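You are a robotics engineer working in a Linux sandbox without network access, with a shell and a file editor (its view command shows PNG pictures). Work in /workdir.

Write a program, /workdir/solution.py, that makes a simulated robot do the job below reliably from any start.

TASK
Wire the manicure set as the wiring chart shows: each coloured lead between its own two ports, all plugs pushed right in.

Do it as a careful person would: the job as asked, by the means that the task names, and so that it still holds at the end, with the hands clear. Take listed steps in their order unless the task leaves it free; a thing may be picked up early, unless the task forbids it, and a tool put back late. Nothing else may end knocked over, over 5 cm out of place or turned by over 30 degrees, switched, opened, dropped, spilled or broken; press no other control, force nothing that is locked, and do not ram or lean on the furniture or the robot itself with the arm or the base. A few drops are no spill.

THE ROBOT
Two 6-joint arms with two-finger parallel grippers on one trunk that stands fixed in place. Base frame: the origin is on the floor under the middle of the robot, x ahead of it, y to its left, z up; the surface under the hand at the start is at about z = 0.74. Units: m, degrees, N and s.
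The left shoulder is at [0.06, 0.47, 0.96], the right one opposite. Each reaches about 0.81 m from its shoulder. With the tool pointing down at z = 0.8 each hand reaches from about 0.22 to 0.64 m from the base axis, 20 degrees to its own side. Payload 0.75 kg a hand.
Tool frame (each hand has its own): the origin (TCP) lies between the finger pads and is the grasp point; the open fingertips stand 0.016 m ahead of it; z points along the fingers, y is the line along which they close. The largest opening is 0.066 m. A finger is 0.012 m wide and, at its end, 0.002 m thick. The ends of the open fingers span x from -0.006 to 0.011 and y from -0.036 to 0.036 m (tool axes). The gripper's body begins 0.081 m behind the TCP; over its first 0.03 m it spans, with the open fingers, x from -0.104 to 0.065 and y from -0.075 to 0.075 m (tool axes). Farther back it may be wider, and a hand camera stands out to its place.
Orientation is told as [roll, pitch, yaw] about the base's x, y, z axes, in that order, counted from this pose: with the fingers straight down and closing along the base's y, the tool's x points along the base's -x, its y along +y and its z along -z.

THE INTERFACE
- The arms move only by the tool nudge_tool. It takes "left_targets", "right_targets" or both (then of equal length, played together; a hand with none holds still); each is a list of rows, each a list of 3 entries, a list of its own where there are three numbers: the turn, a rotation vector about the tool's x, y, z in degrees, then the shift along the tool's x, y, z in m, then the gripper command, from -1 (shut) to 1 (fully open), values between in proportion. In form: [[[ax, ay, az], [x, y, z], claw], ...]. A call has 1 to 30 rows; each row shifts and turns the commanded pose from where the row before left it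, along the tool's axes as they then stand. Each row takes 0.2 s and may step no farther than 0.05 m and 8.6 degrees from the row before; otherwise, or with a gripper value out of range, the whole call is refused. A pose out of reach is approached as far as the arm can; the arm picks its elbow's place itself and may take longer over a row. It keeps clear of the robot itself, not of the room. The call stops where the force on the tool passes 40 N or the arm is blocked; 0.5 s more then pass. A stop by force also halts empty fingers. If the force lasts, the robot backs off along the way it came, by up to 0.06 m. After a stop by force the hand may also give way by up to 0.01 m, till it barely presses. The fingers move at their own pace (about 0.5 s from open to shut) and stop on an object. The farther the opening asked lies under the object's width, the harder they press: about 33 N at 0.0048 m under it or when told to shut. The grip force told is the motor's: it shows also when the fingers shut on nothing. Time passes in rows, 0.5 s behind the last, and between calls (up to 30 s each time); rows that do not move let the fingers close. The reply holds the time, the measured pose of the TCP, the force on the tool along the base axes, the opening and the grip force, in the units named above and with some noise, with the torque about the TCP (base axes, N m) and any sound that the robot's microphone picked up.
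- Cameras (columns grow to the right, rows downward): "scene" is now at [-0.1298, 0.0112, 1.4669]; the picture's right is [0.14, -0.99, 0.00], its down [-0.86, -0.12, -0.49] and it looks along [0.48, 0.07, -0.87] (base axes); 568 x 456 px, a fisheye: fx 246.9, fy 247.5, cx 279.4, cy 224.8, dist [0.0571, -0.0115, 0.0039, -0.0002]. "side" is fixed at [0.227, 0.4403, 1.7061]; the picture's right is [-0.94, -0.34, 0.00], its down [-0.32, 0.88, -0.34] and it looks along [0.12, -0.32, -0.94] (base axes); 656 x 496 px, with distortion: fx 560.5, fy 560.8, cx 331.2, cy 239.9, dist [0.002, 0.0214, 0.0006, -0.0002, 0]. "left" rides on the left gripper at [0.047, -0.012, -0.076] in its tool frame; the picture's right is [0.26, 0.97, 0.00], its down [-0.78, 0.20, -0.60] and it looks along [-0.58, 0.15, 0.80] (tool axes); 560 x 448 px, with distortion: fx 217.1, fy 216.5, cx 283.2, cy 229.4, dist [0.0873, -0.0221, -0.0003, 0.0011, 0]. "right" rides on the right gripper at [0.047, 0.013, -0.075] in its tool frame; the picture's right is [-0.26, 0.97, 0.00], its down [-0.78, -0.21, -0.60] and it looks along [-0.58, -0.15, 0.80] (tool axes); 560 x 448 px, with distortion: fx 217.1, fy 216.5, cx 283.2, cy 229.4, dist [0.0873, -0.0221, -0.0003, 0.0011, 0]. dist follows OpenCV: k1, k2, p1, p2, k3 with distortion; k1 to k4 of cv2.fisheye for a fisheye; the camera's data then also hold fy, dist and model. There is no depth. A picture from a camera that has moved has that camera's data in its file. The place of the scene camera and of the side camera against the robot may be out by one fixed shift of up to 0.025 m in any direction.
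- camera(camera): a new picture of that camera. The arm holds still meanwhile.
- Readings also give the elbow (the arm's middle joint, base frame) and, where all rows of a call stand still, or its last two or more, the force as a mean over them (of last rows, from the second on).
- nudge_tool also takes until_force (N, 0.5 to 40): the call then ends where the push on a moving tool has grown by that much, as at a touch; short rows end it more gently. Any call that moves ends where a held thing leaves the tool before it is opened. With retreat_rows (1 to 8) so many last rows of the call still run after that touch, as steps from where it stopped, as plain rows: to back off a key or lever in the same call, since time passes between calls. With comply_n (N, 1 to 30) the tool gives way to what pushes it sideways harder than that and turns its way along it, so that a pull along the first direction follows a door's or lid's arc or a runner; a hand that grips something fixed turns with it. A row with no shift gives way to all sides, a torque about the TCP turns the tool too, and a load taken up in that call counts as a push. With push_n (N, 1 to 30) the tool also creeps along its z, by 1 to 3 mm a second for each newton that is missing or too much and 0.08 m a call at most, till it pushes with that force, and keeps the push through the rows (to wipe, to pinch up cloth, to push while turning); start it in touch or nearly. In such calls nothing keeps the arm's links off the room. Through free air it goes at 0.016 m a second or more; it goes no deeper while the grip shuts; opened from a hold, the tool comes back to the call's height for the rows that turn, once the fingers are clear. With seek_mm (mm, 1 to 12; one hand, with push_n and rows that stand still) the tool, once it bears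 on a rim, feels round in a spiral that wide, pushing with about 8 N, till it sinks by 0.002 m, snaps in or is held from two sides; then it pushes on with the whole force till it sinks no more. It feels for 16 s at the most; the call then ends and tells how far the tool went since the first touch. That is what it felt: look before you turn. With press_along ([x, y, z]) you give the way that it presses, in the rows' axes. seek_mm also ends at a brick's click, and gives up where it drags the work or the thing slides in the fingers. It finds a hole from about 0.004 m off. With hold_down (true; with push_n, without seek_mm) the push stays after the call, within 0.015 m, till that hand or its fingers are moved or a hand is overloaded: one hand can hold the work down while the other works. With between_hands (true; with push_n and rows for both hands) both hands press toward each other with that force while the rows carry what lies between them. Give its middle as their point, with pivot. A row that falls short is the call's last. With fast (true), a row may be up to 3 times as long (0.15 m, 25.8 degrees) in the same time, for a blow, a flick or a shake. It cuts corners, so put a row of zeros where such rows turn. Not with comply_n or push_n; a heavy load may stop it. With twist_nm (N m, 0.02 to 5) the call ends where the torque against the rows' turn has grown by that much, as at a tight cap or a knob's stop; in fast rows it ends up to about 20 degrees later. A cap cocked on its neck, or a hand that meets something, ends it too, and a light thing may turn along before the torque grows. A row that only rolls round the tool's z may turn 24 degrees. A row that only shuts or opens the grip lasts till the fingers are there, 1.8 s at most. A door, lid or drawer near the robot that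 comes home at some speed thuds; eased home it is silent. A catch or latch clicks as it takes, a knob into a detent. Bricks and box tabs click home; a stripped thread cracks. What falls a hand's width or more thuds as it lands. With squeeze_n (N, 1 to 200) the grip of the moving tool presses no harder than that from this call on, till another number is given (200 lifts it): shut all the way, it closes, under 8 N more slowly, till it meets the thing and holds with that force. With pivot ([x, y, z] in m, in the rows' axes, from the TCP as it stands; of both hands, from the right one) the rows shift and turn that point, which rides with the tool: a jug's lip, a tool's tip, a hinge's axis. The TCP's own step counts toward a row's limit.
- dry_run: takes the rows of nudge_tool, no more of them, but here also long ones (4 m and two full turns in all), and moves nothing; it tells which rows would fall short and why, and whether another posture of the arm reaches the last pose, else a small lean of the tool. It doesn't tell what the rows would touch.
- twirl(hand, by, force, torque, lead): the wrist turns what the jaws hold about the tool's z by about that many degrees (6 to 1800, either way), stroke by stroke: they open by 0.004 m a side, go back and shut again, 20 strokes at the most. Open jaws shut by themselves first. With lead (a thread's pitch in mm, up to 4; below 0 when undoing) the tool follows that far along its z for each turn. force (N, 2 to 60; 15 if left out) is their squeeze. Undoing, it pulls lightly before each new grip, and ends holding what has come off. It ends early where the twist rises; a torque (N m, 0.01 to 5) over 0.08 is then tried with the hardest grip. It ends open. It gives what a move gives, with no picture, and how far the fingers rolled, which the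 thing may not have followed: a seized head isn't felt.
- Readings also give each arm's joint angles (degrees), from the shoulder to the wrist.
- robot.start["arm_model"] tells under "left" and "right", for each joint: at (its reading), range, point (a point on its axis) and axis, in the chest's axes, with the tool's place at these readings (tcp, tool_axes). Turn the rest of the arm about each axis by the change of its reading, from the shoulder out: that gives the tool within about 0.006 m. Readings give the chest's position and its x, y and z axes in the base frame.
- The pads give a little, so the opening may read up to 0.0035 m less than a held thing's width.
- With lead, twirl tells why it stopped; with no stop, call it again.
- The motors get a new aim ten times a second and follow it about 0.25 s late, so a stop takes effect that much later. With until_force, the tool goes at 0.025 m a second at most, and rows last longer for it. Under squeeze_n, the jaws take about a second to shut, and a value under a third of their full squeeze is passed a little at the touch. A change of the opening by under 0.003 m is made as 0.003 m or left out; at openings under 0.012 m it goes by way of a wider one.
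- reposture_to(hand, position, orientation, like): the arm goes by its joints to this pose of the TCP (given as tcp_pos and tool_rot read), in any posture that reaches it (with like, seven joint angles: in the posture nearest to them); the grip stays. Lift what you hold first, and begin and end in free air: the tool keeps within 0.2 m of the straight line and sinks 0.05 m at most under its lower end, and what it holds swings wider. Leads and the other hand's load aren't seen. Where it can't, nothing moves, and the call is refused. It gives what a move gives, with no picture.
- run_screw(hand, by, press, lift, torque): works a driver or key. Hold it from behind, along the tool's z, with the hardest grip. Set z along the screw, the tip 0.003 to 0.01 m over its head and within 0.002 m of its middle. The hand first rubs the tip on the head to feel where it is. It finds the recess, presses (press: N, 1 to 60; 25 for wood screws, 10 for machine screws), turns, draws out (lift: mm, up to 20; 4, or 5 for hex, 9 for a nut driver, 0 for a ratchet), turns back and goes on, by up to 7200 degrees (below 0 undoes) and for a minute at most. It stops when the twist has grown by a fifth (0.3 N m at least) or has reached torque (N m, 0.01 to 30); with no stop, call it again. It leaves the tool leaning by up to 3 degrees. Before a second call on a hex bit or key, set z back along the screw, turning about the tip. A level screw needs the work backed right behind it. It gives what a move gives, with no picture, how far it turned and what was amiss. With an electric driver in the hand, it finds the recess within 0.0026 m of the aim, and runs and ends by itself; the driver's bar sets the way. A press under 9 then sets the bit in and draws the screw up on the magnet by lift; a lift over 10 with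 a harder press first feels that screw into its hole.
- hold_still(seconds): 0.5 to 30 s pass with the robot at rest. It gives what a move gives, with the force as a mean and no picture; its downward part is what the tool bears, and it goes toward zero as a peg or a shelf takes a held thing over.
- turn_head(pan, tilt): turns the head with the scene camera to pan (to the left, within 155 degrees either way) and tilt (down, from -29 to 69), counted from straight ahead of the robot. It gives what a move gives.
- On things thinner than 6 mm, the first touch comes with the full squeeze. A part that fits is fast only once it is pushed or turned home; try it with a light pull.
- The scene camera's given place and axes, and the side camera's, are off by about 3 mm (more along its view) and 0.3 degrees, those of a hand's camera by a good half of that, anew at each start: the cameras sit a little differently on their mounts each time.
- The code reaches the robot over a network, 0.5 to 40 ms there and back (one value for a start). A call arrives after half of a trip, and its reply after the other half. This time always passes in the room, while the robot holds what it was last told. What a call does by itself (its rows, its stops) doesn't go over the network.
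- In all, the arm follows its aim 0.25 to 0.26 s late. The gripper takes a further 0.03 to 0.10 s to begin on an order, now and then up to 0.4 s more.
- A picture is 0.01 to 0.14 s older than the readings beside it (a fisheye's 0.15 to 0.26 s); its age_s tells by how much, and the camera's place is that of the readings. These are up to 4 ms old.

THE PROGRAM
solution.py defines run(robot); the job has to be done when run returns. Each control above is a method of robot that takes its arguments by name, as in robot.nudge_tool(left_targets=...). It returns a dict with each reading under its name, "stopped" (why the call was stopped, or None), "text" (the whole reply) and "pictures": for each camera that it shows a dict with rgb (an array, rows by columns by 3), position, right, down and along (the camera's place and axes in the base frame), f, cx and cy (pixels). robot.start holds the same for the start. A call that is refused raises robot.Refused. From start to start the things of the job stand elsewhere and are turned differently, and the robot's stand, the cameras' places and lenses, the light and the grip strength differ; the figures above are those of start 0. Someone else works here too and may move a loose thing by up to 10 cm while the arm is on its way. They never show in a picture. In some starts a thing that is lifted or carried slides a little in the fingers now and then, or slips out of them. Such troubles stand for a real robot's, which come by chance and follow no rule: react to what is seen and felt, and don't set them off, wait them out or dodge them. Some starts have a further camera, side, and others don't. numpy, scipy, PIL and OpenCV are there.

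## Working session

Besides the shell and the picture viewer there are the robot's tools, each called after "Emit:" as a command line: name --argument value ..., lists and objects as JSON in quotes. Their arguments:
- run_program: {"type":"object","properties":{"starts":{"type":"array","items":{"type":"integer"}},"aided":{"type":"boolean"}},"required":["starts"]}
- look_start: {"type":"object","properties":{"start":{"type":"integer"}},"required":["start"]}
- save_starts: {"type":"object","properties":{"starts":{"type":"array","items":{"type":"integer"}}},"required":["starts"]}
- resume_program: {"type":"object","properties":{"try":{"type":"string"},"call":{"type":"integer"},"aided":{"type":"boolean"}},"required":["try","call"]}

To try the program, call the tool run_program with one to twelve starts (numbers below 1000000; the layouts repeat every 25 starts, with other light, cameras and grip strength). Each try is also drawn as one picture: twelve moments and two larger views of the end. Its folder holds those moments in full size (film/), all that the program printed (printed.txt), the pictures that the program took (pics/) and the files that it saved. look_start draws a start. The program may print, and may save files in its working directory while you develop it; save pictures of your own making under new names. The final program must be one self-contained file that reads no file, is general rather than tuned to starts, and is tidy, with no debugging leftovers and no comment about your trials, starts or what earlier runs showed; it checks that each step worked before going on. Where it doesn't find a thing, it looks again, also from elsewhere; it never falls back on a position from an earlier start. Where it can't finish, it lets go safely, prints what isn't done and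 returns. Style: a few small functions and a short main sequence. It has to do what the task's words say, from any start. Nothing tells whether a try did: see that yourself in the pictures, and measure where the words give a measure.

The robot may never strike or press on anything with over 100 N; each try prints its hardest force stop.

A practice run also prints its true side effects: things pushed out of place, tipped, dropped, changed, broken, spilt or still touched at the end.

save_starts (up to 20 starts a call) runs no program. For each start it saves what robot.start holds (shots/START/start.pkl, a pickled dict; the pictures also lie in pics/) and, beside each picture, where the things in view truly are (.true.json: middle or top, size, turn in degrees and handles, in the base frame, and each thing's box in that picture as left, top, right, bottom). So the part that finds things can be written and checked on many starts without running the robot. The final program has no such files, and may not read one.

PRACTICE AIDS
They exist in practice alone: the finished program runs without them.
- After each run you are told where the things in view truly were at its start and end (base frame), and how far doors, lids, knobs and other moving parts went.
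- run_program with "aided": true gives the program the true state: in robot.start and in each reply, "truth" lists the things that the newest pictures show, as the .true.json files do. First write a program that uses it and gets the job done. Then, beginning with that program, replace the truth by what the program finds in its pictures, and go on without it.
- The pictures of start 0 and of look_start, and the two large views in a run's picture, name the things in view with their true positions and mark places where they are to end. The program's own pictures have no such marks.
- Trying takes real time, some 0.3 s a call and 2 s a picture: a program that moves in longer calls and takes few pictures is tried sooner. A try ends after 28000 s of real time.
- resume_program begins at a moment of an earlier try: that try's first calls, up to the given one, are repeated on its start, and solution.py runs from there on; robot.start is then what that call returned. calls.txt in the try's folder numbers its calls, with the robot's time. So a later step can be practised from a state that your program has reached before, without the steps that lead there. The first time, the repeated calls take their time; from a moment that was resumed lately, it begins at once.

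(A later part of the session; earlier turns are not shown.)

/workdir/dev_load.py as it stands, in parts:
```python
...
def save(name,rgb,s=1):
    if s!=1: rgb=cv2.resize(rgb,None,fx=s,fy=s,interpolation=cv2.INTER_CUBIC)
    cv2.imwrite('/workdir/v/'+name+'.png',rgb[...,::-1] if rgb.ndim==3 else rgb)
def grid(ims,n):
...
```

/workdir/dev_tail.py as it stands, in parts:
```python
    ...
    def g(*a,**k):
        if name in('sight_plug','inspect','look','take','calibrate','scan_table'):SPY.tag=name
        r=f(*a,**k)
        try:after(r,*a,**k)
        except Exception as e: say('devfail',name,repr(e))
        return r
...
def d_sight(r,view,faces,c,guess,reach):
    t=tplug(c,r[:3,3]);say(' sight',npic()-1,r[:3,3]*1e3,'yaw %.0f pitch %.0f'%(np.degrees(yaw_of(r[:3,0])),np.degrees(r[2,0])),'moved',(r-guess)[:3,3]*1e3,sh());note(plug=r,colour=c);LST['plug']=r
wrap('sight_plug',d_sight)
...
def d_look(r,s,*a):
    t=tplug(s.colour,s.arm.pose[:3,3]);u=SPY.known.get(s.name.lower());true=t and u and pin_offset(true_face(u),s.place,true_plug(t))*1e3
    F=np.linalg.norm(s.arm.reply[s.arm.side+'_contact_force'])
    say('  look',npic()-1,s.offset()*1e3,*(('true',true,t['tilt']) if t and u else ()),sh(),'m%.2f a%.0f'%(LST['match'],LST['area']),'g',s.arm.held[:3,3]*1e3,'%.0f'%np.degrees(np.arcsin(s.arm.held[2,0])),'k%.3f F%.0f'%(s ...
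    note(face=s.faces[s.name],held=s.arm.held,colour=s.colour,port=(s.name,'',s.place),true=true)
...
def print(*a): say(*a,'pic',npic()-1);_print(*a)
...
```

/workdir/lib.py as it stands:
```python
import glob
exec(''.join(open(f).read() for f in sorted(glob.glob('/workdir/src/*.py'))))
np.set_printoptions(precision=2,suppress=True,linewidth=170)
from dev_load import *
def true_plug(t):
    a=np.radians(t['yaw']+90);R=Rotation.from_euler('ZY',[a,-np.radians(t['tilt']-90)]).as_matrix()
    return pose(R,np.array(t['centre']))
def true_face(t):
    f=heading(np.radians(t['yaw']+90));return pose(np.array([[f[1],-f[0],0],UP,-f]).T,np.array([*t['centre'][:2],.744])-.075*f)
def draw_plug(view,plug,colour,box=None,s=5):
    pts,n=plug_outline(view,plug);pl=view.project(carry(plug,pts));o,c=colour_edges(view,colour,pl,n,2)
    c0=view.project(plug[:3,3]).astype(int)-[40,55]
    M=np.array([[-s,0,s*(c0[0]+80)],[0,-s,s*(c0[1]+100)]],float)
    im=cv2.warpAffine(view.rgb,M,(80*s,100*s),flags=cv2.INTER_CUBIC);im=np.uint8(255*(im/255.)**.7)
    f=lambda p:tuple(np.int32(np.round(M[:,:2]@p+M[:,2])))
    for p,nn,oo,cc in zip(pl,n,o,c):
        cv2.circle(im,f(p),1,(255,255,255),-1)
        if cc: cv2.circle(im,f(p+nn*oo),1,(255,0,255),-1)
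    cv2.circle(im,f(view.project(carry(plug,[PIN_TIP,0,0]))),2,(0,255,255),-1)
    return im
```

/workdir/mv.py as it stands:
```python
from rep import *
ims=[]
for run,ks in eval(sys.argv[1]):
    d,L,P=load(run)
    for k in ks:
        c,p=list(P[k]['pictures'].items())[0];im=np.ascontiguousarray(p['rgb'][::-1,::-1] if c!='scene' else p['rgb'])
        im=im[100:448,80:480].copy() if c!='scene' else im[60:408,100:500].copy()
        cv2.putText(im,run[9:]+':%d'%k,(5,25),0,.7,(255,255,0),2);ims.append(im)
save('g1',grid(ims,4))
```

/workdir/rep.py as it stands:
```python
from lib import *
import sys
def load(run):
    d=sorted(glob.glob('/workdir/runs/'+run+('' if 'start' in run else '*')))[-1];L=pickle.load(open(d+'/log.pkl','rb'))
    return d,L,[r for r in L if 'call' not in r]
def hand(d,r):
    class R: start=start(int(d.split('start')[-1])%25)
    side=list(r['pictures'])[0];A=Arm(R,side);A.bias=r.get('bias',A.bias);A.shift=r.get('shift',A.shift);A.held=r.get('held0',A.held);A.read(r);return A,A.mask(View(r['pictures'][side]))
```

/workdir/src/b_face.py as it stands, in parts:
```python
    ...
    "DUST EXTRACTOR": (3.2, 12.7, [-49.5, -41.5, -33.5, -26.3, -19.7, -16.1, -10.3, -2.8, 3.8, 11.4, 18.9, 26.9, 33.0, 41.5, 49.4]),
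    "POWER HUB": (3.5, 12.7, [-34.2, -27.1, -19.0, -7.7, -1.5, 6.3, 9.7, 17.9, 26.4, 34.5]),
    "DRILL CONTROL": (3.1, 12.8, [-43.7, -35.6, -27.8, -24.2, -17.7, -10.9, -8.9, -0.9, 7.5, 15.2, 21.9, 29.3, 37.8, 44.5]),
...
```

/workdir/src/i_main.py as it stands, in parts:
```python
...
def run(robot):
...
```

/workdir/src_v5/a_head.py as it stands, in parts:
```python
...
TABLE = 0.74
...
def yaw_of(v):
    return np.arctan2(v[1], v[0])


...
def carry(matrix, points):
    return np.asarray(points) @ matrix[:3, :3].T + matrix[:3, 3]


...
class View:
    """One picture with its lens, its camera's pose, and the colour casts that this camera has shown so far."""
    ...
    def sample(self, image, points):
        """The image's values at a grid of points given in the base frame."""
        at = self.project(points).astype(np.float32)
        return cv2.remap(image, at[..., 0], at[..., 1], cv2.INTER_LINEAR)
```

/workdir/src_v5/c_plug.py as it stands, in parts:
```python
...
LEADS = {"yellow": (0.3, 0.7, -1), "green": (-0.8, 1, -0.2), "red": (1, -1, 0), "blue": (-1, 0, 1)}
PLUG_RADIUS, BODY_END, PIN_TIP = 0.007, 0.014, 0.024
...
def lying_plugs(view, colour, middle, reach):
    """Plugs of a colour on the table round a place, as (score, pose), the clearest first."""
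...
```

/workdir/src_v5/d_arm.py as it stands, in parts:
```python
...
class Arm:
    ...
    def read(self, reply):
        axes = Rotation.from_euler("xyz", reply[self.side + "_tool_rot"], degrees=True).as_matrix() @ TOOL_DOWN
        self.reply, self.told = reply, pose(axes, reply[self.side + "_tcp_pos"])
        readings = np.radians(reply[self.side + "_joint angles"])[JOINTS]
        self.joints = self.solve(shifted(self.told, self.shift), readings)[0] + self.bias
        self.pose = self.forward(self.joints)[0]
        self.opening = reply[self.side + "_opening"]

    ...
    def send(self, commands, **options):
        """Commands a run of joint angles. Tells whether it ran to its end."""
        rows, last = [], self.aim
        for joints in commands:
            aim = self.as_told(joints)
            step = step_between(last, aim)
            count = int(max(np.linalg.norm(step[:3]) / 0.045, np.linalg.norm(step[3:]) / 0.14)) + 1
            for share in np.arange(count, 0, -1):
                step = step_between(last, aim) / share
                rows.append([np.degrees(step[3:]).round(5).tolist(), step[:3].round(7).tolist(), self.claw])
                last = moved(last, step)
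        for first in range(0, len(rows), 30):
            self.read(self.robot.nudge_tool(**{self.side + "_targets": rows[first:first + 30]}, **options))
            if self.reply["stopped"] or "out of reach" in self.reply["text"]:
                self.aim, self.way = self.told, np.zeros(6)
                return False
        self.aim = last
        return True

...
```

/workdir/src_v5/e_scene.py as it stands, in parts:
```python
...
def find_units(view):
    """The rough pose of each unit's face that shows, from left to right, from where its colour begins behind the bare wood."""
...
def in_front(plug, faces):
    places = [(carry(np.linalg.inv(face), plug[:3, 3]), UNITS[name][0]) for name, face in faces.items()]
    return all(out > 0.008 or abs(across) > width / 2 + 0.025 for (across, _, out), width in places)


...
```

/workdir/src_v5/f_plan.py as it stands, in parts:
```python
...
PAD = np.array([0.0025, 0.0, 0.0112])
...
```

```bash
cd /workdir; python brief.py 025 | cut -c1-230 | awk '!s[$0]++' | head -70; grep -n -A12 'PORT M' runs/025_start13/dev.txt | cut -c1-170 | head -60
```

```text
== 025_start11

5 red call 411 pic 121 | r18(-3.6) r10 e81 w37 lined T push 4 stops 3    snap  None 9.6 9.8 10.1 9.0 9.7 10.0 9.9 9.9 9.8
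== 025_start13
7 green call 223 pic 71 | r30(-4.5) r0 e81 w35 lined T push 5 stops 1    snap  None 9.9
M DRILL call 329 pic 102 |  [] lined  push 0 stops 0 scan      Trouble: there is no red plug under the hand pic 107
M DRILL call 348 pic 108 |  [] lined  push 0 stops 0 scan      Trouble: there is no red plug under the hand pic 113
M DRILL call 367 pic 114 |  [] lined  push 0 stops 0 scan      Trouble: there is no red plug under the hand pic 119
4 red call 397 pic 124 | r0(-2.2) [] lined  push 0 stops 1 scan     None Trouble: there is no red plug under the hand pic 129
5 red call 495 pic 153 |  [] lined  push 0 stops 0 scan     None Trouble: there is no red plug under the hand pic 154
5 red call 516 pic 160 |  [] lined  push 0 stops 0 scan     None Trouble: there is no red plug under the hand pic 161
5 red call 537 pic 167 |  [] lined  push 0 stops 0 scan     None Trouble: there is no red plug under the hand pic 168
5 red call 558 pic 174 |  [] lined  push 0 stops 0 scan     None Trouble: there is no red plug under the hand pic 175
5 red call 579 pic 181 |  [] lined  push 0 stops 0 scan     None Trouble: there is no red plug under the hand pic 182
5 red call 600 pic 188 |  [] lined  push 0 stops 0 scan     None 9.6 9.7 9.2 10.0 10.1 None 10.7 9.6 Trouble: there is no red plug under the hand pic 189
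5 red call 641 pic 204 |  [] lined  push 0 stops 0 scan     None Trouble: there is no red plug under the hand pic 205
5 red call 662 pic 211 |  [] lined  push 0 stops 0 scan     None Trouble: there is no red plug under the hand pic 212
5 red call 683 pic 218 |  [] lined  push 0 stops 0 scan     None Trouble: there is no red plug under the hand pic 219
5 red call 702 pic 225 |  [] lined  push 0 stops 0 scan     None Trouble: there is no red plug under the hand pic 226
5 red call 723 pic 232 |  [] lined  push 0 stops 0 scan     None Trouble: there is no red plug under the hand pic 233
5 red call 744 pic 239 |  [] lined  push 0 stops 0 scan     None 9.7 9.4 9.4 9.8 9.8 None 10.5 9.8 Trouble: there is no red plug under the hand pic 240
5 red call 785 pic 255 |  [] lined  push 0 stops 0 scan     None Trouble: there is no red plug under the hand pic 256
5 red call 804 pic 262 |  [] lined  push 0 stops 0 scan     None Trouble: there is no red plug under the hand pic 263
5 red call 823 pic 269 |  [] lined  push 0 stops 0 scan     None Trouble: there is no red plug under the hand pic 270
5 red call 844 pic 276 |  [] lined  push 0 stops 0 scan     None Trouble: there is no red plug under the hand pic 277
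5 red call 865 pic 283 |  [] lined  push 0 stops 0 scan     None Trouble: there is no red plug under the hand pic 284
5 red call 886 pic 290 |  [] lined  push 0 stops 0 scan     None 9.7 9.6 9.4 9.9 10.0 None 10.6 9.8 Trouble: there is no red plug under the hand pic 291
5 red call 927 pic 306 |  [] lined  push 0 stops 0 scan     None Trouble: there is no red plug under the hand pic 307
5 red call 948 pic 313 |  [] lined  push 0 stops 0 scan     None Trouble: there is no red plug under the hand pic 314
5 red call 969 pic 320 |  [] lined  push 0 stops 0 scan     None Trouble: there is no red plug under the hand pic 322
5 red call 991 pic 328 |  [] lined  push 0 stops 0 scan     None Trouble: there is no red plug under the hand pic 329
5 red call 1012 pic 335 |  [] lined  push 0 stops 0 scan     None Trouble: there is no red plug under the hand pic 336
5 red call 1033 pic 342 |  [] lined  push 0 stops 0      None 9.9 10.1 9.4 9.6 10.0 None 10.9 9.5 Trouble: there is no red plug under the hand pic 343
== 025_start14
1 blue call 115 pic 40 | l18(1.9) r10 e100 w37 lined FT push 2 stops 1    snap  None 9.8
0 yellow call 168 pic 58 | l30(-0.1) r-20 e117 w28 lined T push 5 stops 6    snap  None 9.9
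6 green call 298 pic 94 | r18(-2.9) r10 e88 w32 lined TT push 3 stops 1    snap  None 9.7
4 red call 380 pic 117 | l18(0.5) r-20 e80 w29 lined FT push 2 stops 0    snap  None 9.8
5 red call 433 pic 135 | r18(-3.0) r20 e71 w33 lined T push 4 stops 5  crowded  snap  None 9.5 9.4 9.7 9.7 9.5 9.7 9.6 10.3 9.5
== 025_start15
2 blue call 71 pic 26 | l18(1.4) r-10 e84 w35 lined T push 4 stops 0   further snap  None 8.4 8.9
1 blue call 135 pic 44 | l18(1.3) r-0 e97 w32 lined T push 5 stops 2    snap  None 10.3
4 red call 379 pic 111 | l24(0.6) r-10 e64 w39 lined TTT push 4 stops 0    snap  None 9.3
5 red call 451 pic 135 |  [] lined  push 0 stops 1  crowded    None Trouble: the fingers did not close on the red plug pic 137
5 red call 471 pic 139 | r18(-2.2) r10 e77 w38 lined T push 2 stops 2  crowded  snap  None 10.2 9.9 10.6 9.1 9.5 9.4 10.0 10.1 9.5
== 025_start16
5 red call 406 pic 124 | r18(1.2) r20 e70 w33 lined T push 2 stops 1  crowded  snap  None 9.4 10.1 10.3 9.7 9.0 10.2 9.2 9.3 9.4
== 025_start18
1 blue call 114 pic 39 | l18(1.5) r-0 e98 w34 lined TT push 5 stops 0    snap  None 10.4
7 green call 250 pic 78 | r18(-4.6) r-10 e111 w38 lined FT push 3 stops 1    snap  None 9.9
4 red call 377 pic 115 | r18(-5.2) r10 e78 w39 lined FFT push 2 stops 0    snap  None 9.5
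5 red call 440 pic 137 |  [] lined  push 0 stops 2  crowded    None Trouble: the fingers did not close on the red plug pic 139
5 red call 460 pic 141 |  [] lined  push 0 stops 2 scan crowded    None Trouble: the fingers did not close on the red plug pic 143
5 red call 493 pic 149 |  [] lined  push 0 stops 2  crowded    None Trouble: the fingers did not close on the red plug pic 151
5 red call 513 pic 153 | r18(-5.0) r0 e90 w40 lined T push 2 stops 1  crowded  snap  None 10.3 10.3 9.9 9.8 9.7 9.6 10.1 9.7 9.4
== 025_start20
5 red call 397 pic 120 | r18(-3.9) r0 e71 w46 lined T push 5 stops 7    snap  None 9.7 9.8 10.2 8.6 9.8 9.9 9.5 9.9 9.4
== 025_start21
5 red call 414 pic 120 | r18(-1.6) r10 e72 w41 lined TT push 6 stops 6    snap  None 10.3 9.6 9.0 9.8 9.9 9.4 10.3 9.7 9.9
== 025_start23
1 blue call 116 pic 40 | l18(-0.6) r-0 e89 w37 lined TT push 7 stops 5    snap  None 10.2
0 yellow call 193 pic 63 | l12(-2.6) r-0 e104 w33 lined TT push 6 stops 3    snap  None 10.1
4 red call 406 pic 122 | r18(0.0) r20 e75 w32 lined FT push 2 stops 0    snap  None 9.5
5 red call 458 pic 140 | r18(-1.0) r0 e77 w46 lined T push 3 stops 1    snap  None 10.1 10.3 10.3 9.5 9.8 9.2 10.1 9.9 9.8
== 025_start24
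2 blue call 71 pic 26 | l18(1.2) r-0 e83 w42 lined TT push 3 stops 0  crowded  snap  None 10.0
5 red call 422 pic 128 | r18(-1.1) r20 e66 w35 lined T push 3 stops 3  crowded  snap  None 10.1 9.9 10.4 9.8 9.8 9.8 10.0 10.2 9.8
81:PORT M HANDP call 198 pic 66
82- sight 67 [526.9 -87.0 745.2] yaw -30 pitch -1 moved [4.9 -1.0 -1.8] s0.80
83- sight 68 [525.9 -87.4 746.1] yaw -30 pitch -0 moved [-1.1 -0.4 0.9] s0.72
84- took 69 right tilt 18 0.0124 [1.0 -2.3 -0.5] [0.1 -0.7] s0.55 off [-0.5 0.3 4.4]
85- laid right [485.9 -267.3 758.9]
86-PORT 7 green call 223 pic 71
87- inspect 71 r HANDP m0.94 a22 depth None s0.00
88- sight 72 [506.2 29.5 745.0] yaw 13 pitch -1 moved [2.2 -2.5 -2.0] s0.78
89- sight 73 [506.2 28.5 745.6] yaw 13 pitch -1 moved [0.1 -1.0 0.6] s0.73
90-   ! 235 ['stopped in row 2 (right hand): the force on the tool passed its limit ']
91- took 74 right tilt 30 0.0126 [-3.9 -2.6 -4.5] [-0.2 -0.9] s0.50 off [3.4 -0.4 5.6]
92-  look 75 [-2.6 1.6 48.7] true [-3.0 1.6 49.0] 89 s0.53 m0.87 a8 g [4.0 -2.8 15.5] 30 k0.990 F14 r0 e102 w30
93-  look 76 [-0.6 0.9 34.6] true [-1.0 0.6 35.0] 89 s0.56 m0.89 a7 g [4.4 -2.8 15.4] 30 k0.990 F15 r0 e99 w30
--
134:PORT M DRILL call 329 pic 102
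135- scanned
136-Trouble: there is no red plug under the hand pic 107
137:PORT M DRILL call 348 pic 108
138- scanned
139-Trouble: there is no red plug under the hand pic 113
140:PORT M DRILL call 367 pic 114
141- scanned
142-Trouble: there is no red plug under the hand pic 119
143- scanned
144-PORT 4 red call 397 pic 124
145- inspect 124 l POWER m0.98 a13 depth None s0.00
146- sight 125 [443.0 -277.7 745.6] yaw 18 pitch -1 moved [25.0 6.3 -1.4] s0.80
147- sight 126 [441.3 -278.2 747.8] yaw 18 pitch -1 moved [-1.8 -0.5 2.3] s0.80
148-   ! 410 ['stopped in row 2 (right hand): the force on the tool passed its limit ']
149- took 127 right tilt 0 0.0126 [-2.9 -2.6 -2.2] [-0.2 -0.2] s0.62 off [0.8 -4.7 3.0]
150- laid right [440.4 -7.6 760.3]
151- sight 128 [434.6 6.5 745.8] yaw 4 pitch -1 moved [-4.1 16.7 -1.2] s0.78
152-Trouble: there is no red plug under the hand pic 129
```

```bash
cd /workdir; cat > top4.py <<'E'
from rep import *
ims=[]
for a in sys.argv[1:]:
    run,*rng=a.split(':')
    d,L,P=load(run);S=[(k,r) for k,r in enumerate(P) if 'scene' in r['pictures']]
    y0=find_units(View(S[0][1]['pictures']['scene']))['POWER HUB'][1,3]
    for k,r in S[1:][slice(*map(int,rng)) if rng else slice(None)]:
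        v=View(r['pictures']['scene']);x,y=np.mgrid[0.62:0.14:-0.0025,y0+.5:y0-.7:-0.0025]
        im=v.sample(v.rgb,np.dstack([x,y,0*x+TABLE+.005])).copy();cv2.putText(im,run[9:]+':%d'%k,(5,180),0,.6,(255,255,0),2);ims.append(im)
save('g1',grid(ims,4))
E
python top4.py 025_start13:4:16
```

```text
(no output)
```

View /workdir/v/g1.png

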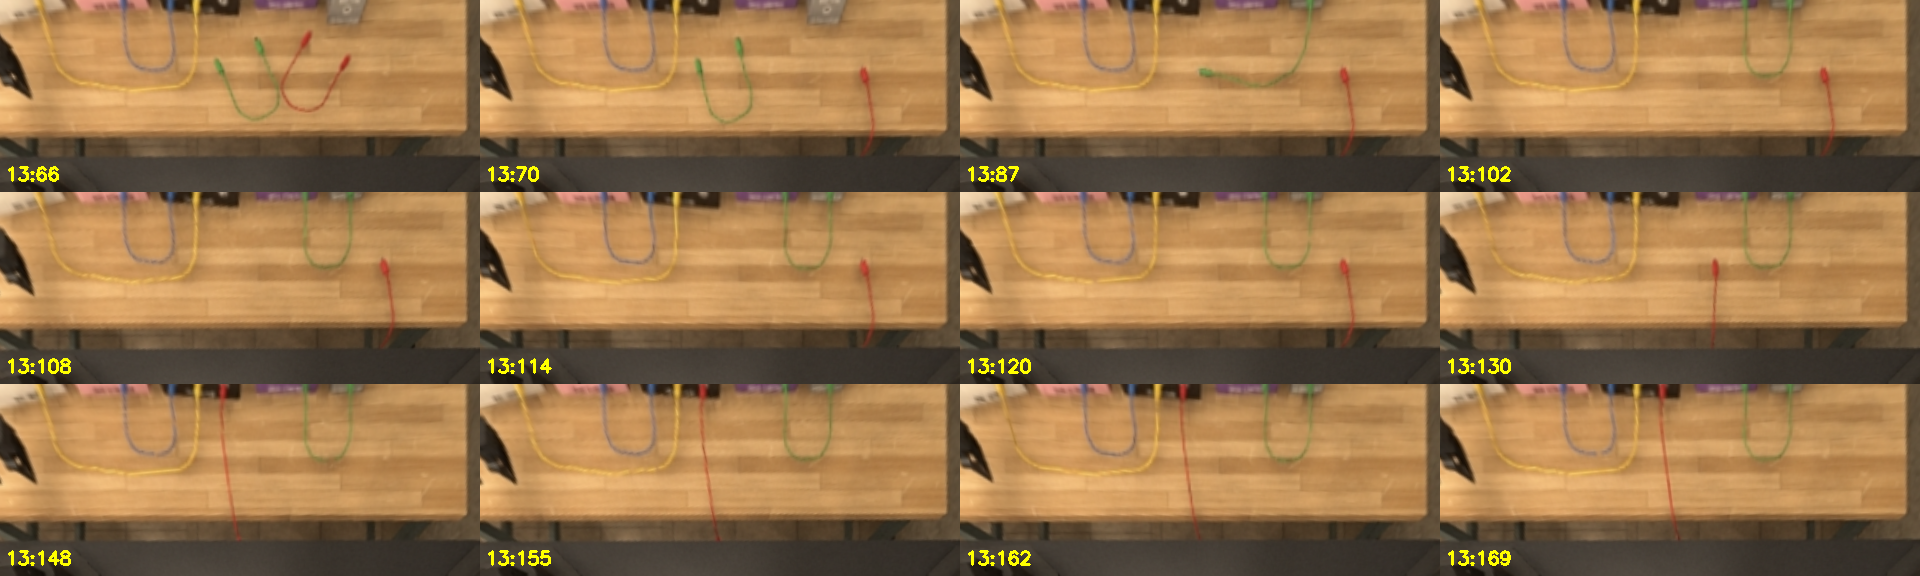

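```bash
cd /workdir; cat > t13.py <<'E'
from rep import *
import re
for run in sorted(glob.glob('runs/025_*'))+sorted(glob.glob('runs/024_*')):
    run=run[5:];d,L,P=load(run);T=open(d+'/dev.txt').read()
    for m in re.finditer(r'PORT M (\S+) call (\d+) pic (\d+)',T):
        c=int(m.group(2));hs=[];tr=None
        for r in L[c:c+45]:
            if 'call' in r and r['right_tcp_pos'][2]>0.94 and r['right_opening']<0.02: hs.append(np.round(np.array(r['right_tcp_pos'])*1e3).astype(int).tolist())
            if hs and 'call' not in r and 'scene' in r['pictures']:
                tr=[(np.round(np.array(t['centre'])*1e3).astype(int).tolist(),t['yaw']+90) for t in r['truth'] if t['name']=='red plug'];break
        print(run[2:],m.group(1),hs[-2:],'->',tr)
E
python t13.py; ls runs/025_start13/film | head -20
```

```text
5_start11 HANDP [[414, -532, 1074], [284, -516, 951]] -> [([426, -402, 747], 0.0), ([415, -563, 747], -16.0)]
5_start11 DRILL [[457, -140, 1077], [330, -140, 949]] -> [([453, -27, 747], 4.0), ([426, -180, 747], -12.0)]
5_start13 HANDP [[469, -390, 1078], [341, -391, 953]] -> [([414, -274, 747], 180.0), ([282, -297, 507], -82.0)]
5_start13 DRILL [] -> None
5_start13 DRILL [] -> None
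5_start13 DRILL [] -> None
5_start14 HANDP [[441, -433, 1082], [310, -432, 956]] -> [([434, -315, 747], -3.0), ([367, -414, 747], -4.0)]
5_start14 DRILL [[438, -41, 1083], [312, -41, 953]] -> [([377, 57, 747], 9.0), ([385, -107, 747], -14.0)]
5_start15 HANDP [[443, -497, 1090], [316, -496, 961]] -> [([438, -369, 747], 10.0), ([460, -546, 747], -16.0)]
5_start15 DRILL [[458, -85, 1094], [331, -81, 959]] -> [([431, 9, 747], 11.0), ([414, -188, 748], -24.0)]
5_start16 HANDP [[425, -438, 1084], [295, -423, 958]] -> [([431, -309, 747], -4.0), ([354, -464, 747], -31.0)]
5_start16 DRILL [[458, -43, 1082], [329, -44, 954]] -> [([361, 61, 747], 32.0)]
5_start18 HANDP [[357, -540, 1080], [230, -512, 956]] -> [([329, -474, 747], 172.0), ([375, -405, 747], 151.0)]
5_start18 DRILL [[416, -141, 1086], [287, -140, 954]] -> [([370, -230, 747], 151.0), ([407, -31, 747], 182.0)]
5_start20 HANDP [[410, -499, 1079], [281, -468, 956]] -> [([424, -372, 747], -11.0), ([338, -514, 747], -33.0)]
5_start20 DRILL [[449, -133, 1079], [319, -157, 950]] -> [([416, -18, 747], 19.0), ([412, -203, 748], -8.0)]
5_start21 HANDP [[403, -503, 1083], [276, -481, 957]] -> [([416, -371, 747], -8.0), ([336, -520, 747], -32.0)]
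5_start21 DRILL [[441, -124, 1086], [316, -146, 955]] -> [([418, -13, 747], 18.0), ([410, -206, 748], -15.0)]
5_start23 HANDP [[383, -519, 1083], [257, -484, 960]] -> [([405, -394, 747], -15.0), ([320, -518, 747], -28.0)]
5_start23 DRILL [[461, -157, 1085], [332, -159, 957]] -> [([451, -39, 747], 0.0), ([415, -169, 747], -8.0)]
5_start24 HANDP [[412, -419, 1080], [282, -395, 959]] -> [([424, -302, 747], -12.0), ([339, -416, 747], -24.0)]
5_start24 DRILL [[468, -48, 1074], [340, -52, 946]] -> [([369, 51, 747], 32.0), ([437, -106, 748], 6.0)]
4_start17 HANDP [[458, -430, 1093], [329, -408, 964]] -> [([454, -366, 747], 185.0), ([469, -303, 747], 166.0)]
4_start17 DRILL [[503, -55, 1090], [365, -50, 963]] -> [([465, -135, 747], 174.0), ([446, 30, 747], 196.0)]
4_start18 HANDP [[227, -496, 964], [226, -496, 963]] -> [([314, -473, 747], 135.0), ([373, -286, 747], 193.0)]
4_start18 HANDP [[351, -540, 1089], [228, -511, 957]] -> [([320, -475, 747], 170.0), ([372, -412, 747], 167.0)]
4_start18 DRILL [[415, -161, 1086], [281, -157, 956]] -> [([347, -217, 747], 144.0), ([406, -54, 748], 183.0)]
4_start19 HANDP [[419, -552, 1080], [293, -551, 955]] -> [([419, -416, 747], -2.0), ([365, -506, 747], 8.0)]
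4_start19 DRILL [[456, -170, 1088], [330, -171, 960]] -> [([449, -59, 747], -1.0), ([412, -205, 747], -21.0)]
4_start21 HANDP [[401, -503, 1090], [275, -480, 960]] -> [([415, -371, 747], -3.0), ([387, -533, 747], -22.0)]
4_start21 DRILL [[452, -165, 1088], [327, -197, 962]] -> [([415, -57, 751], 17.0), ([408, -235, 747], -12.0)]
4_start22 HANDP [[526, -408, 1085], [396, -409, 962]] -> [([513, -278, 747], 4.0), ([480, -442, 747], -18.0)]
4_start22 DRILL [[488, -26, 1084], [362, -30, 956]] -> [([387, 74, 747], 27.0), ([451, -78, 748], 5.0)]
4_start7 HANDP [[500, -405, 1079], [370, -403, 956]] -> [([491, -290, 747], 1.0), ([458, -432, 747], -11.0)]
4_start7 DRILL [[496, -50, 1076], [369, -78, 947]] -> [([408, 42, 747], 32.0), ([483, -104, 747], 13.0)]
00_0s.png
01_81s.png
02_195s.png
03_414s.png
04_600s.png
05_804s.png
06_995s.png
07_1133s.png
08_1302s.png
09_1542s.png
10_1729s.png
11_1911s.png
```

```bash
cd /workdir; python top4.py 025_start18:7:13 025_start15:7:11 025_start14:8:10 025_start16:8:10 025_start24:8:10; cp v/g1.png v/g2.png; python mv.py "[('025_start18',[138,139,142,143,150,151]),('025_start15',[136,137]),('025_start13',[103,104,105,106])]"
```

```text
(no output)
```

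View /workdir/v/g2.png

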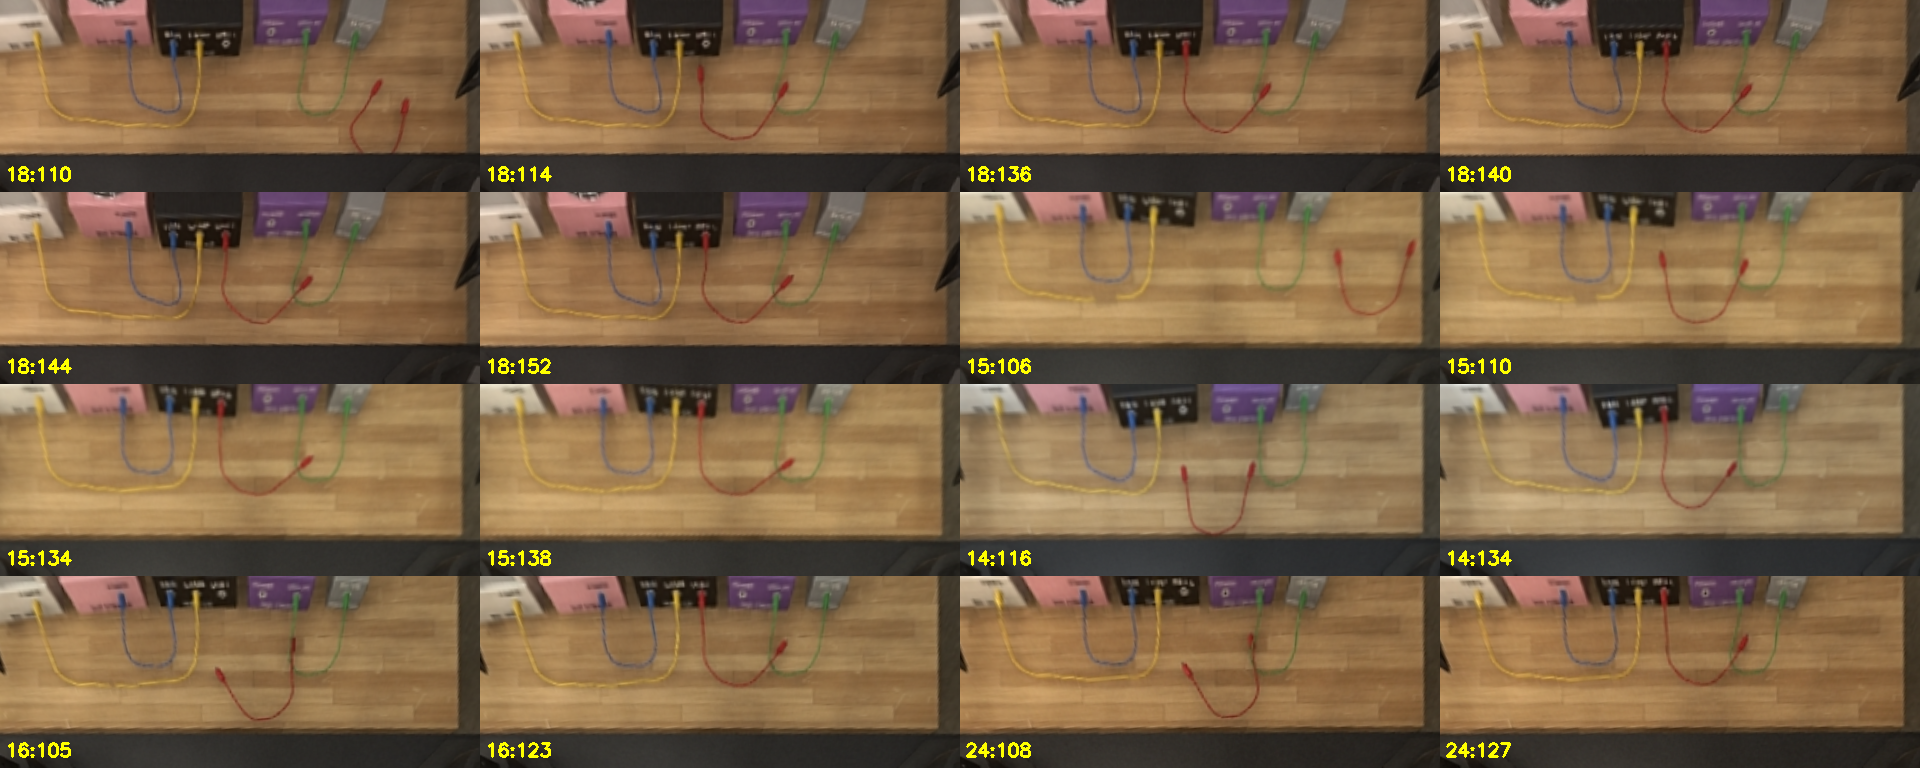

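View /workdir/v/g1.png

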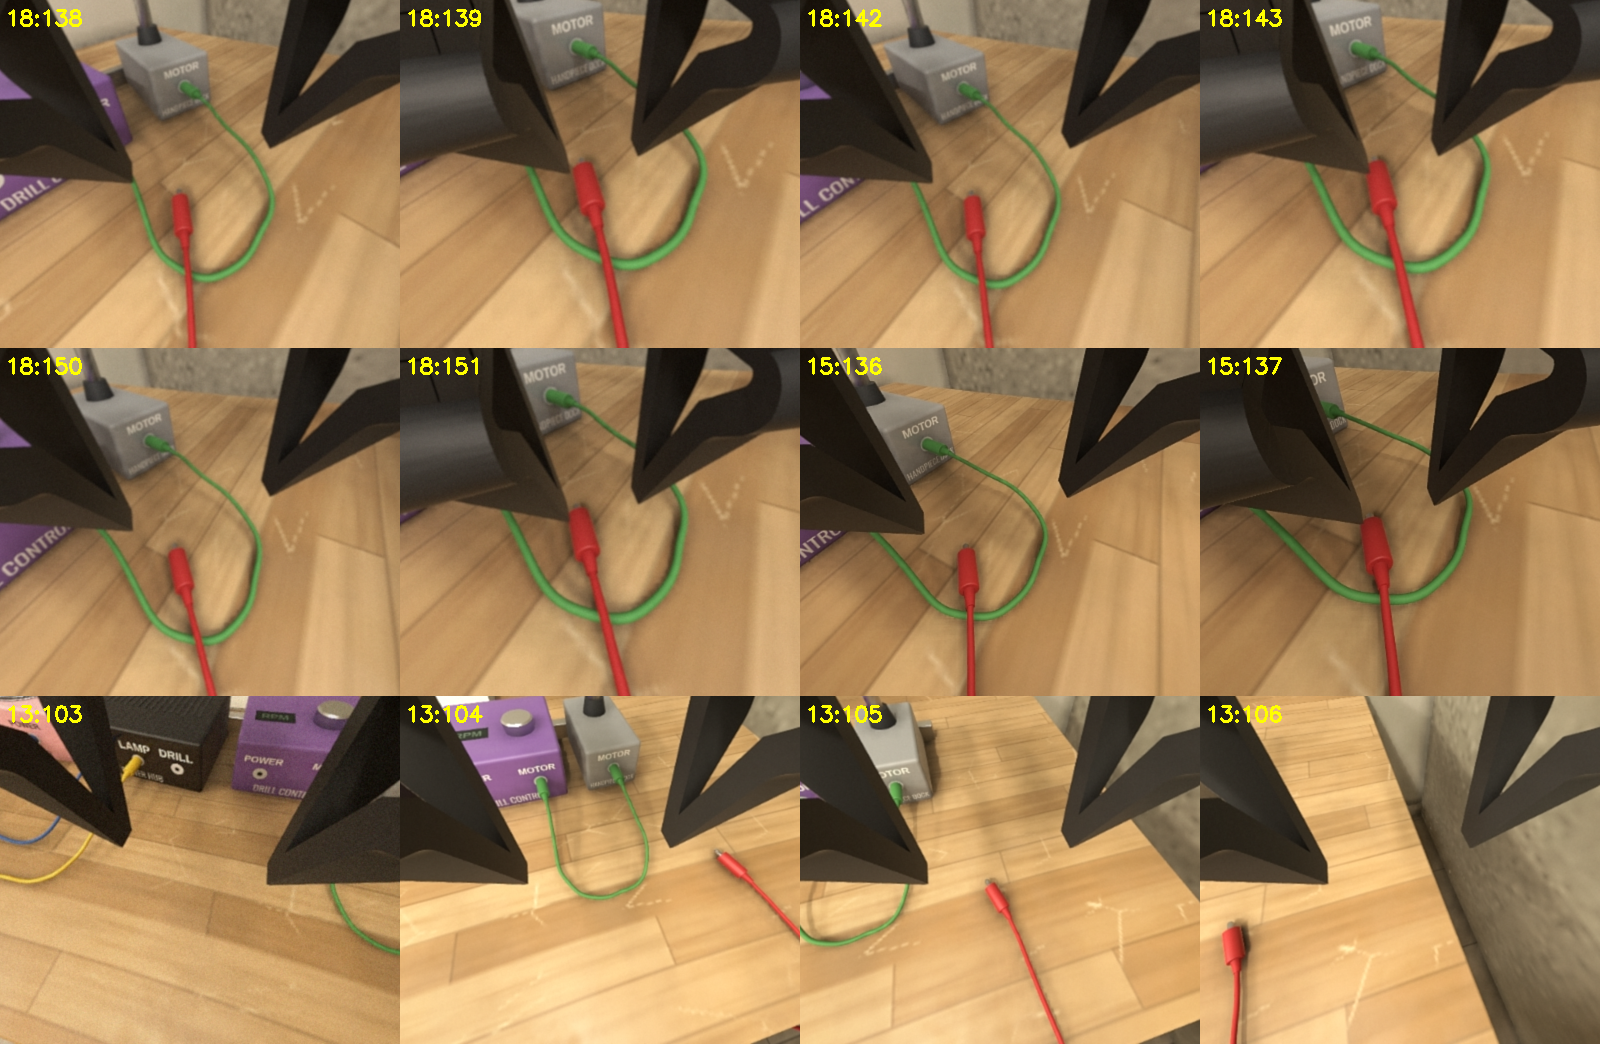

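```bash
cd /workdir; cat > t9.py <<'E'
from rep import *
for run,k in eval(sys.argv[1]):
    d,L,P=load(run);r0=P[k];i=[id(x) for x in L].index(id(r0));A,v=hand(d,r0);plug=r0['plug'];s=A.side
    print(run,k,'plug',plug[:3,3]*1e3,'yaw %.0f'%np.degrees(yaw_of(plug[:3,0])))
    for r in L[i-1:i+11]:
        if 'call' not in r or s+'_targets' not in r['call'][1]: continue
        A.read(r);rows=r['call'][1][s+'_targets']
        pad=carry(np.linalg.inv(plug)@A.pose,PAD)*1e3;tip=[carry(A.pose,[0.0025,y*A.opening/2,0.016])[2]-TABLE for y in(1,-1)]
        print('  rows',len(rows),'claw',rows[-1][2],'pad',pad.round(1),'tips',(np.array(tip)*1e3).round(1),'open',r[s+'_opening'],'F',r[s+'_contact_force'],'STOP' if r['stopped'] else '',np.degrees(A.joints).round(1)[[1,2,4]])
E
python t9.py "[('025_start18',139),('025_start18',155),('025_start15',137),('025_start14',137)]"
```

```text
025_start18 139 plug [ 395.55 -241.09  745.97] yaw -34
  rows 3 claw 0.0 pad [-13.2  -8.8  42.7] tips [44.4 43.9] open 0.0328 F [-6.9, -7.4, 4.0]  [ 21.9 118.9  39.3]
  rows 3 claw -1.0 pad [-13.   -7.4  43.2] tips [44.7 44.7] open 0.0 F [5.6, 5.4, -2.1]  [ 22.  118.6  39.5]
  rows 2 claw -1.0 pad [-4.9  2.9 29. ] tips [30.4 30.4] open 0.0 F [-8.0, -7.9, 3.8]  [ 25.8 115.8  38.8]
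  rows 2 claw -1.0 pad [-3.7  4.9 19.2] tips [20.6 20.6] open 0.0 F [-5.6, -4.1, 9.4]  [ 27.4 115.7  37.2]
  rows 3 claw -0.34 pad [-3.9  4.  19.3] tips [20.8 20.7] open 0.022 F [-1.0, -2.2, 1.1]  [ 27.4 115.5  37.8]
  rows 3 claw -0.34 pad [-3.8  9.1 20. ] tips [21.7 21.1] open 0.022 F [0.0, -0.1, 2.2] STOP [ 27.5 115.6  36.7]
  rows 3 claw 0.0 pad [-3.7  8.6 19.7] tips [21.5 20.7] open 0.033 F [-0.3, 0.7, 0.1]  [ 27.5 115.6  36.7]
  rows 1 claw 0.0 pad [-3.5 14.6 20.5] tips [22.7 21.1] open 0.0329 F [-0.5, 1.3, 3.0] STOP [ 27.5 115.3  35.5]
  rows 3 claw -1.0 pad [-2.9 13.8 20.4] tips [21.8 21.8] open 0.0 F [5.1, 4.7, -2.5]  [ 27.5 115.4  35.6]
  rows 3 claw -0.34 pad [-3.  13.7 20.5] tips [22.4 21.4] open 0.0218 F [2.7, 2.4, -0.8]  [ 27.4 115.5  35.6]
  rows 3 claw -0.34 pad [-25.1  10.3  85.4] tips [87.5 86.6] open 0.022 F [-0.3, -1.7, -8.2]  [ 17.5 115.3  45.9]
025_start18 155 plug [ 395.56 -245.03  745.42] yaw -43
  rows 3 claw 0.0 pad [-12.6  -9.3  41.6] tips [42.6 42.4] open 0.033 F [-6.9, -6.9, 4.6]  [ 23.5 116.5  43.4]
  rows 3 claw -1.0 pad [-12.6  -9.4  41.7] tips [42.6 42.6] open 0.0 F [0.2, -0.9, -0.8]  [ 23.5 116.4  43.5]
  rows 2 claw -1.0 pad [-4.3  1.4 27.5] tips [28.4 28.4] open 0.0 F [-7.3, -7.5, 5.5]  [ 27.  114.   42.4]
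  rows 2 claw -1.0 pad [-3.8  6.6 19.7] tips [20.5 20.5] open 0.0 F [-6.1, -5.5, 10.8]  [ 28.5 113.5  40.8]
  rows 3 claw -0.34 pad [-3.4  6.2 19.9] tips [20.9 20.6] open 0.0222 F [6.5, 5.9, 3.0]  [ 28.5 113.5  40.9]
  rows 3 claw -0.34 pad [-3.2 -1.2  6.4] tips [7.3 7.3] open 0.0231 F [-6.0, -2.6, 31.0]  [ 30.  114.6  39.4]
  rows 3 claw 0.0 pad [-3.7  2.7  7.2] tips [8.2 7.9] open 0.0329 F [-3.9, -6.0, 9.6]  [ 30.  114.3  38.9]
  rows 1 claw 0.0 pad [-3.3  3.6  7. ] tips [7.9 7.7] open 0.0341 F [-0.8, 0.2, 5.9] STOP [ 30.3 113.8  39.3]
  rows 3 claw -1.0 pad [-3.2  3.   7.2] tips [8.1 8. ] open 0.0126 F [-0.1, 1.0, 0.5]  [ 30.2 113.9  39.4]
  rows 3 claw -1.0 pad [-22.8   4.6  62.4] tips [63.5 63.3] open 0.0126 F [-0.4, -0.7, -8.3]  [ 22.1 113.3  47.5]
025_start15 137 plug [ 428.95 -198.22  746.4 ] yaw -47
  rows 3 claw 0.0 pad [-10.2 -14.8  39.6] tips [41.7 41.8] open 0.0329 F [-9.7, -10.2, 4.5]  [ 30.5 102.8  51.2]
  rows 3 claw -1.0 pad [-10.1 -14.3  39.1] tips [41.2 41.2] open 0.0 F [6.6, 8.3, -2.3]  [ 30.6 102.8  51. ]
  rows 2 claw -1.0 pad [-4.2 -1.1 28.5] tips [30.4 30.4] open 0.0 F [-8.5, -10.3, 4.7]  [33.5 99.7 50.6]
  rows 2 claw -1.0 pad [-3.8  2.1 16.5] tips [18.4 18.4] open 0.0 F [-8.5, -9.2, 8.2]  [35.3 99.2 48.9]
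  rows 3 claw -0.34 pad [-3.7  2.7 16.8] tips [18.8 18.6] open 0.0219 F [6.8, 8.6, 0.3]  [35.3 99.3 48.7]
  rows 2 claw -0.34 pad [-4.   9.9 16.1] tips [18.5 17.6] open 0.0216 F [-1.1, 0.0, 29.4]  [35.4 99.4 46.7]
  rows 3 claw 0.0 pad [-3.9 10.8 16.9] tips [19.5 18.1] open 0.0327 F [-1.9, -0.8, 15.7]  [35.3 99.3 46.8]
  rows 1 claw 0.0 pad [-3.7  8.7 16.9] tips [19.4 18.2] open 0.0329 F [-0.5, 0.1, 6.9] STOP [35.2 99.4 47.1]
  rows 3 claw -1.0 pad [-4.   9.2 17.3] tips [19.2 19.2] open 0.0 F [-2.5, -4.3, -0.4]  [35.2 99.3 47.1]
  rows 3 claw -0.34 pad [-4.3  9.7 17.3] tips [19.6 18.7] open 0.0219 F [-5.0, -6.3, -0.2]  [35.3 99.2 47.2]
  rows 3 claw -0.34 pad [-27.8   9.   80.4] tips [83.4 82.6] open 0.0219 F [-1.3, -1.1, -10.1]  [27.8 97.5 56.3]
025_start14 137 plug [ 410.31 -114.39  745.72] yaw -35
  rows 3 claw 0.0 pad [-10.7 -11.3  40.1] tips [41.3 41.4] open 0.033 F [-9.2, -13.9, 4.1]  [38.4 87.8 56.8]
  rows 3 claw -1.0 pad [-10.5 -10.8  39.4] tips [40.6 40.6] open 0.0 F [0.9, 1.2, -0.9]  [38.5 87.8 56.6]
  rows 2 claw -1.0 pad [-2.5 -0.1 29. ] tips [30.1 30.1] open 0.0 F [-10.7, -13.1, 4.4]  [41.3 84.7 56.6]
  rows 2 claw -1.0 pad [-2.1  4.6 17.5] tips [18.7 18.7] open 0.0 F [-7.2, -10.9, 6.9]  [43.2 83.7 55.4]
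  rows 3 claw -0.34 pad [-2.7  4.8 17.1] tips [18.4 18.2] open 0.022 F [2.0, 2.3, -1.2]  [43.2 83.7 55.3]
  rows 3 claw -0.34 pad [-2.8  7.6 16.8] tips [18.2 17.6] open 0.0226 F [-8.3, -11.0, 29.5]  [43.1 84.2 53.9]
  rows 3 claw 0.0 pad [-3.7  3.5  4.3] tips [5.6 5.3] open 0.0331 F [2.4, 2.7, 3.1]  [44.5 84.3 53.5]
  rows 1 claw 0.0 pad [-3.7  4.2  4.2] tips [5.6 5.2] open 0.0342 F [-11.5, -17.4, 29.5]  [44.5 84.3 53.3]
  rows 3 claw -1.0 pad [-2.5  3.5  4.5] tips [5.8 5.6] open 0.0286 F [4.7, 5.5, -1.0] STOP [44.5 84.1 53.7]
  rows 2 claw -1.0 pad [-2.4  2.3  4.8] tips [6. 6.] open 0.0127 F [1.5, 0.2, 0.5]  [44.5 84.  54.1]
  rows 3 claw -1.0 pad [-23.3  -1.2  56.8] tips [57.9 58.1] open 0.0127 F [-0.5, -2.9, -8.9]  [38.7 83.4 61.6]
```

```bash
cd /workdir; cat > t14.py <<'E'
import re,glob,numpy as np
np.set_printoptions(precision=1,suppress=True)
D={}
for f in glob.glob('runs/02[245]_*/dev.txt'):
    L=open(f).read().split('\n')
    for i,l in enumerate(L):
        m=re.match(r' took \d+ (\w+) tilt (\S+) \S+ \[(.*?)\] \[(.*?)\] s\S+ off \[(.*?)\]',l)
        if m:
            c=any('crowded' in x for x in L[max(0,i-4):i])
            D.setdefault((m.group(1),c),[]).append([float(x) for x in (m.group(3)+' '+m.group(5)).split()])
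for k,v in D.items():
    v=np.array(v);print(k,len(v));print(np.percentile(v,[0,5,50,95,100],axis=0))
E
python t14.py; grep -c crowded runs/02[245]_*/dev.txt | tr '\n' ' '; grep -h Trouble runs/02[245]_*/dev.txt | sed 's/ pic.*//' | sort | uniq -c
```

```text
('left', False) 95
[[-4.7 -1.7 -5.9 -5.2 -4.6 -2.8]
 [-1.9 -1.5 -2.7 -1.8 -3.7 -2.3]
 [-0.3  0.5  0.6  0.7 -0.8  0.4]
 [ 1.8  2.1  2.8  2.2  1.9  4. ]
 [ 4.   2.8  3.8  4.1  3.   6.2]]
('right', False) 104
[[-6.8 -3.7 -6.6 -5.4 -5.7 -0.3]
 [-4.1 -2.4 -5.2 -2.8 -3.6  0.5]
 [-1.1 -0.7 -1.7  1.1  0.5  3.5]
 [ 2.   1.9  1.1  3.9  3.6  7.3]
 [ 3.1  2.8  2.5  5.   5.4  9.2]]
('right', True) 21
[[-6.9 -2.2 -5.  -0.6 -3.5  0. ]
 [-4.7 -1.4 -4.7 -0.5 -1.8  0.9]
 [-2.3 -0.7 -1.1  1.   1.3  3.3]
 [ 1.1  1.7  1.2  4.1  3.   7.2]
 [ 2.   2.8  1.8  4.3  5.   7.2]]
('left', True) 5
[[-1.9 -1.3 -1.3 -0.2 -2.5  0.6]
 [-1.8 -1.  -1.2 -0.1 -2.4  0.6]
 [-0.5  0.5 -0.8  0.9 -1.5  0.9]
 [ 0.2  0.8  0.9  1.9  0.2  2.9]
 [ 0.2  0.8  1.2  2.   0.6  3. ]]
runs/022_start10/dev.txt:1 runs/022_start4/dev.txt:3 runs/022_start5/dev.txt:1 runs/022_start6/dev.txt:2 runs/022_start7/dev.txt:4 runs/022_start9/dev.txt:0 runs/024_start17/dev.txt:0 runs/024_start18/dev.txt:6 runs/024_start19/dev.txt:2 runs/024_start21/dev.txt:3 runs/024_start22/dev.txt:0 runs/024_start7/dev.txt:1 runs/025_start11/dev.txt:1 runs/025_start13/dev.txt:0 runs/025_start14/dev.txt:1 runs/025_start15/dev.txt:2 runs/025_start16/dev.txt:1 runs/025_start18/dev.txt:4 runs/025_start20/dev.txt:0 runs/025_start21/dev.txt:2 runs/025_start23/dev.txt:0 runs/025_start24/dev.txt:2       1 Trouble: the fingers did not close on the blue plug
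      5 Trouble: the fingers did not close on the green plug
      4 Trouble: the fingers did not close on the red plug
      2 Trouble: the fingers did not close on the yellow plug
      2 Trouble: the green plug did not get to its port
      1 Trouble: the green plug is not in the fingers
      1 Trouble: the lead could not be lifted over
      1 Trouble: the plug is out of reach
      1 Trouble: the red plug could not be fetched
      1 Trouble: the red plug is not right in
      1 Trouble: the red plug sits badly in the fingers
     28 Trouble: there is no red plug under the hand
      2 Trouble: there is no yellow plug under the hand
```

```bash
cd /workdir; cat > t15.py <<'E'
from rep import *
out={'scene':[[],[]],'hand':[[],[]]}
for run in sorted(glob.glob('runs/025_*'))+sorted(glob.glob('runs/024_*')):
    run=run[5:];d,L,P=load(run);faces={};S=[k for k,r in enumerate(P) if 'scene' in r['pictures']][:12];n=0
    for k,r in enumerate(P):
        if k in S:
            v=View(r['pictures']['scene']);kind='scene';T=r['truth']
            if len(faces)<5 or S.index(k)%3==0: faces.update(find_units(v))
            off=0
        elif k<200 and 'scene' not in r['pictures'] and r['%s_tcp_pos'%list(r['pictures'])[0]][2]>0.885 and r['%s_opening'%list(r['pictures'])[0]]>0.06 and 'plug' not in r and 'face' not in r and k>11:
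            A,v=hand(d,r);kind='hand';n+=1
            if n>12: continue
        else: continue
        for c in LEADS:
            tp=[np.array(t['centre']) for t in T if t['name']==c+' plug']
            for s,p in lying_plugs(v,c,np.array([0.42,0.05,TABLE+PLUG_RADIUS]),(0.24,0.7)):
                if not in_front(p,faces): continue
                e=min([np.linalg.norm(p[:2,3]-t[:2]) for t in tp] or [9])
                ok=e<(0.04 if kind=='scene' else 0.055)
                out[kind][int(ok)].append((round(float(s),2),run[2:],k,c,(p[:2,3]*1e3).round().astype(int).tolist()))
for kind,(bad,good) in out.items():
    print(kind,len(good),'true: lowest',[g for g in sorted(good)[:8]],np.percentile([g[0] for g in good],[5,25,50]))
    print(kind,len(bad),'phantoms: highest',sorted(bad)[-12:])
E
time python t15.py
```

```text
Still running in the background as job /tmp/bash_jobs.1000/1fa223f01ca4 (pid 6580).
```

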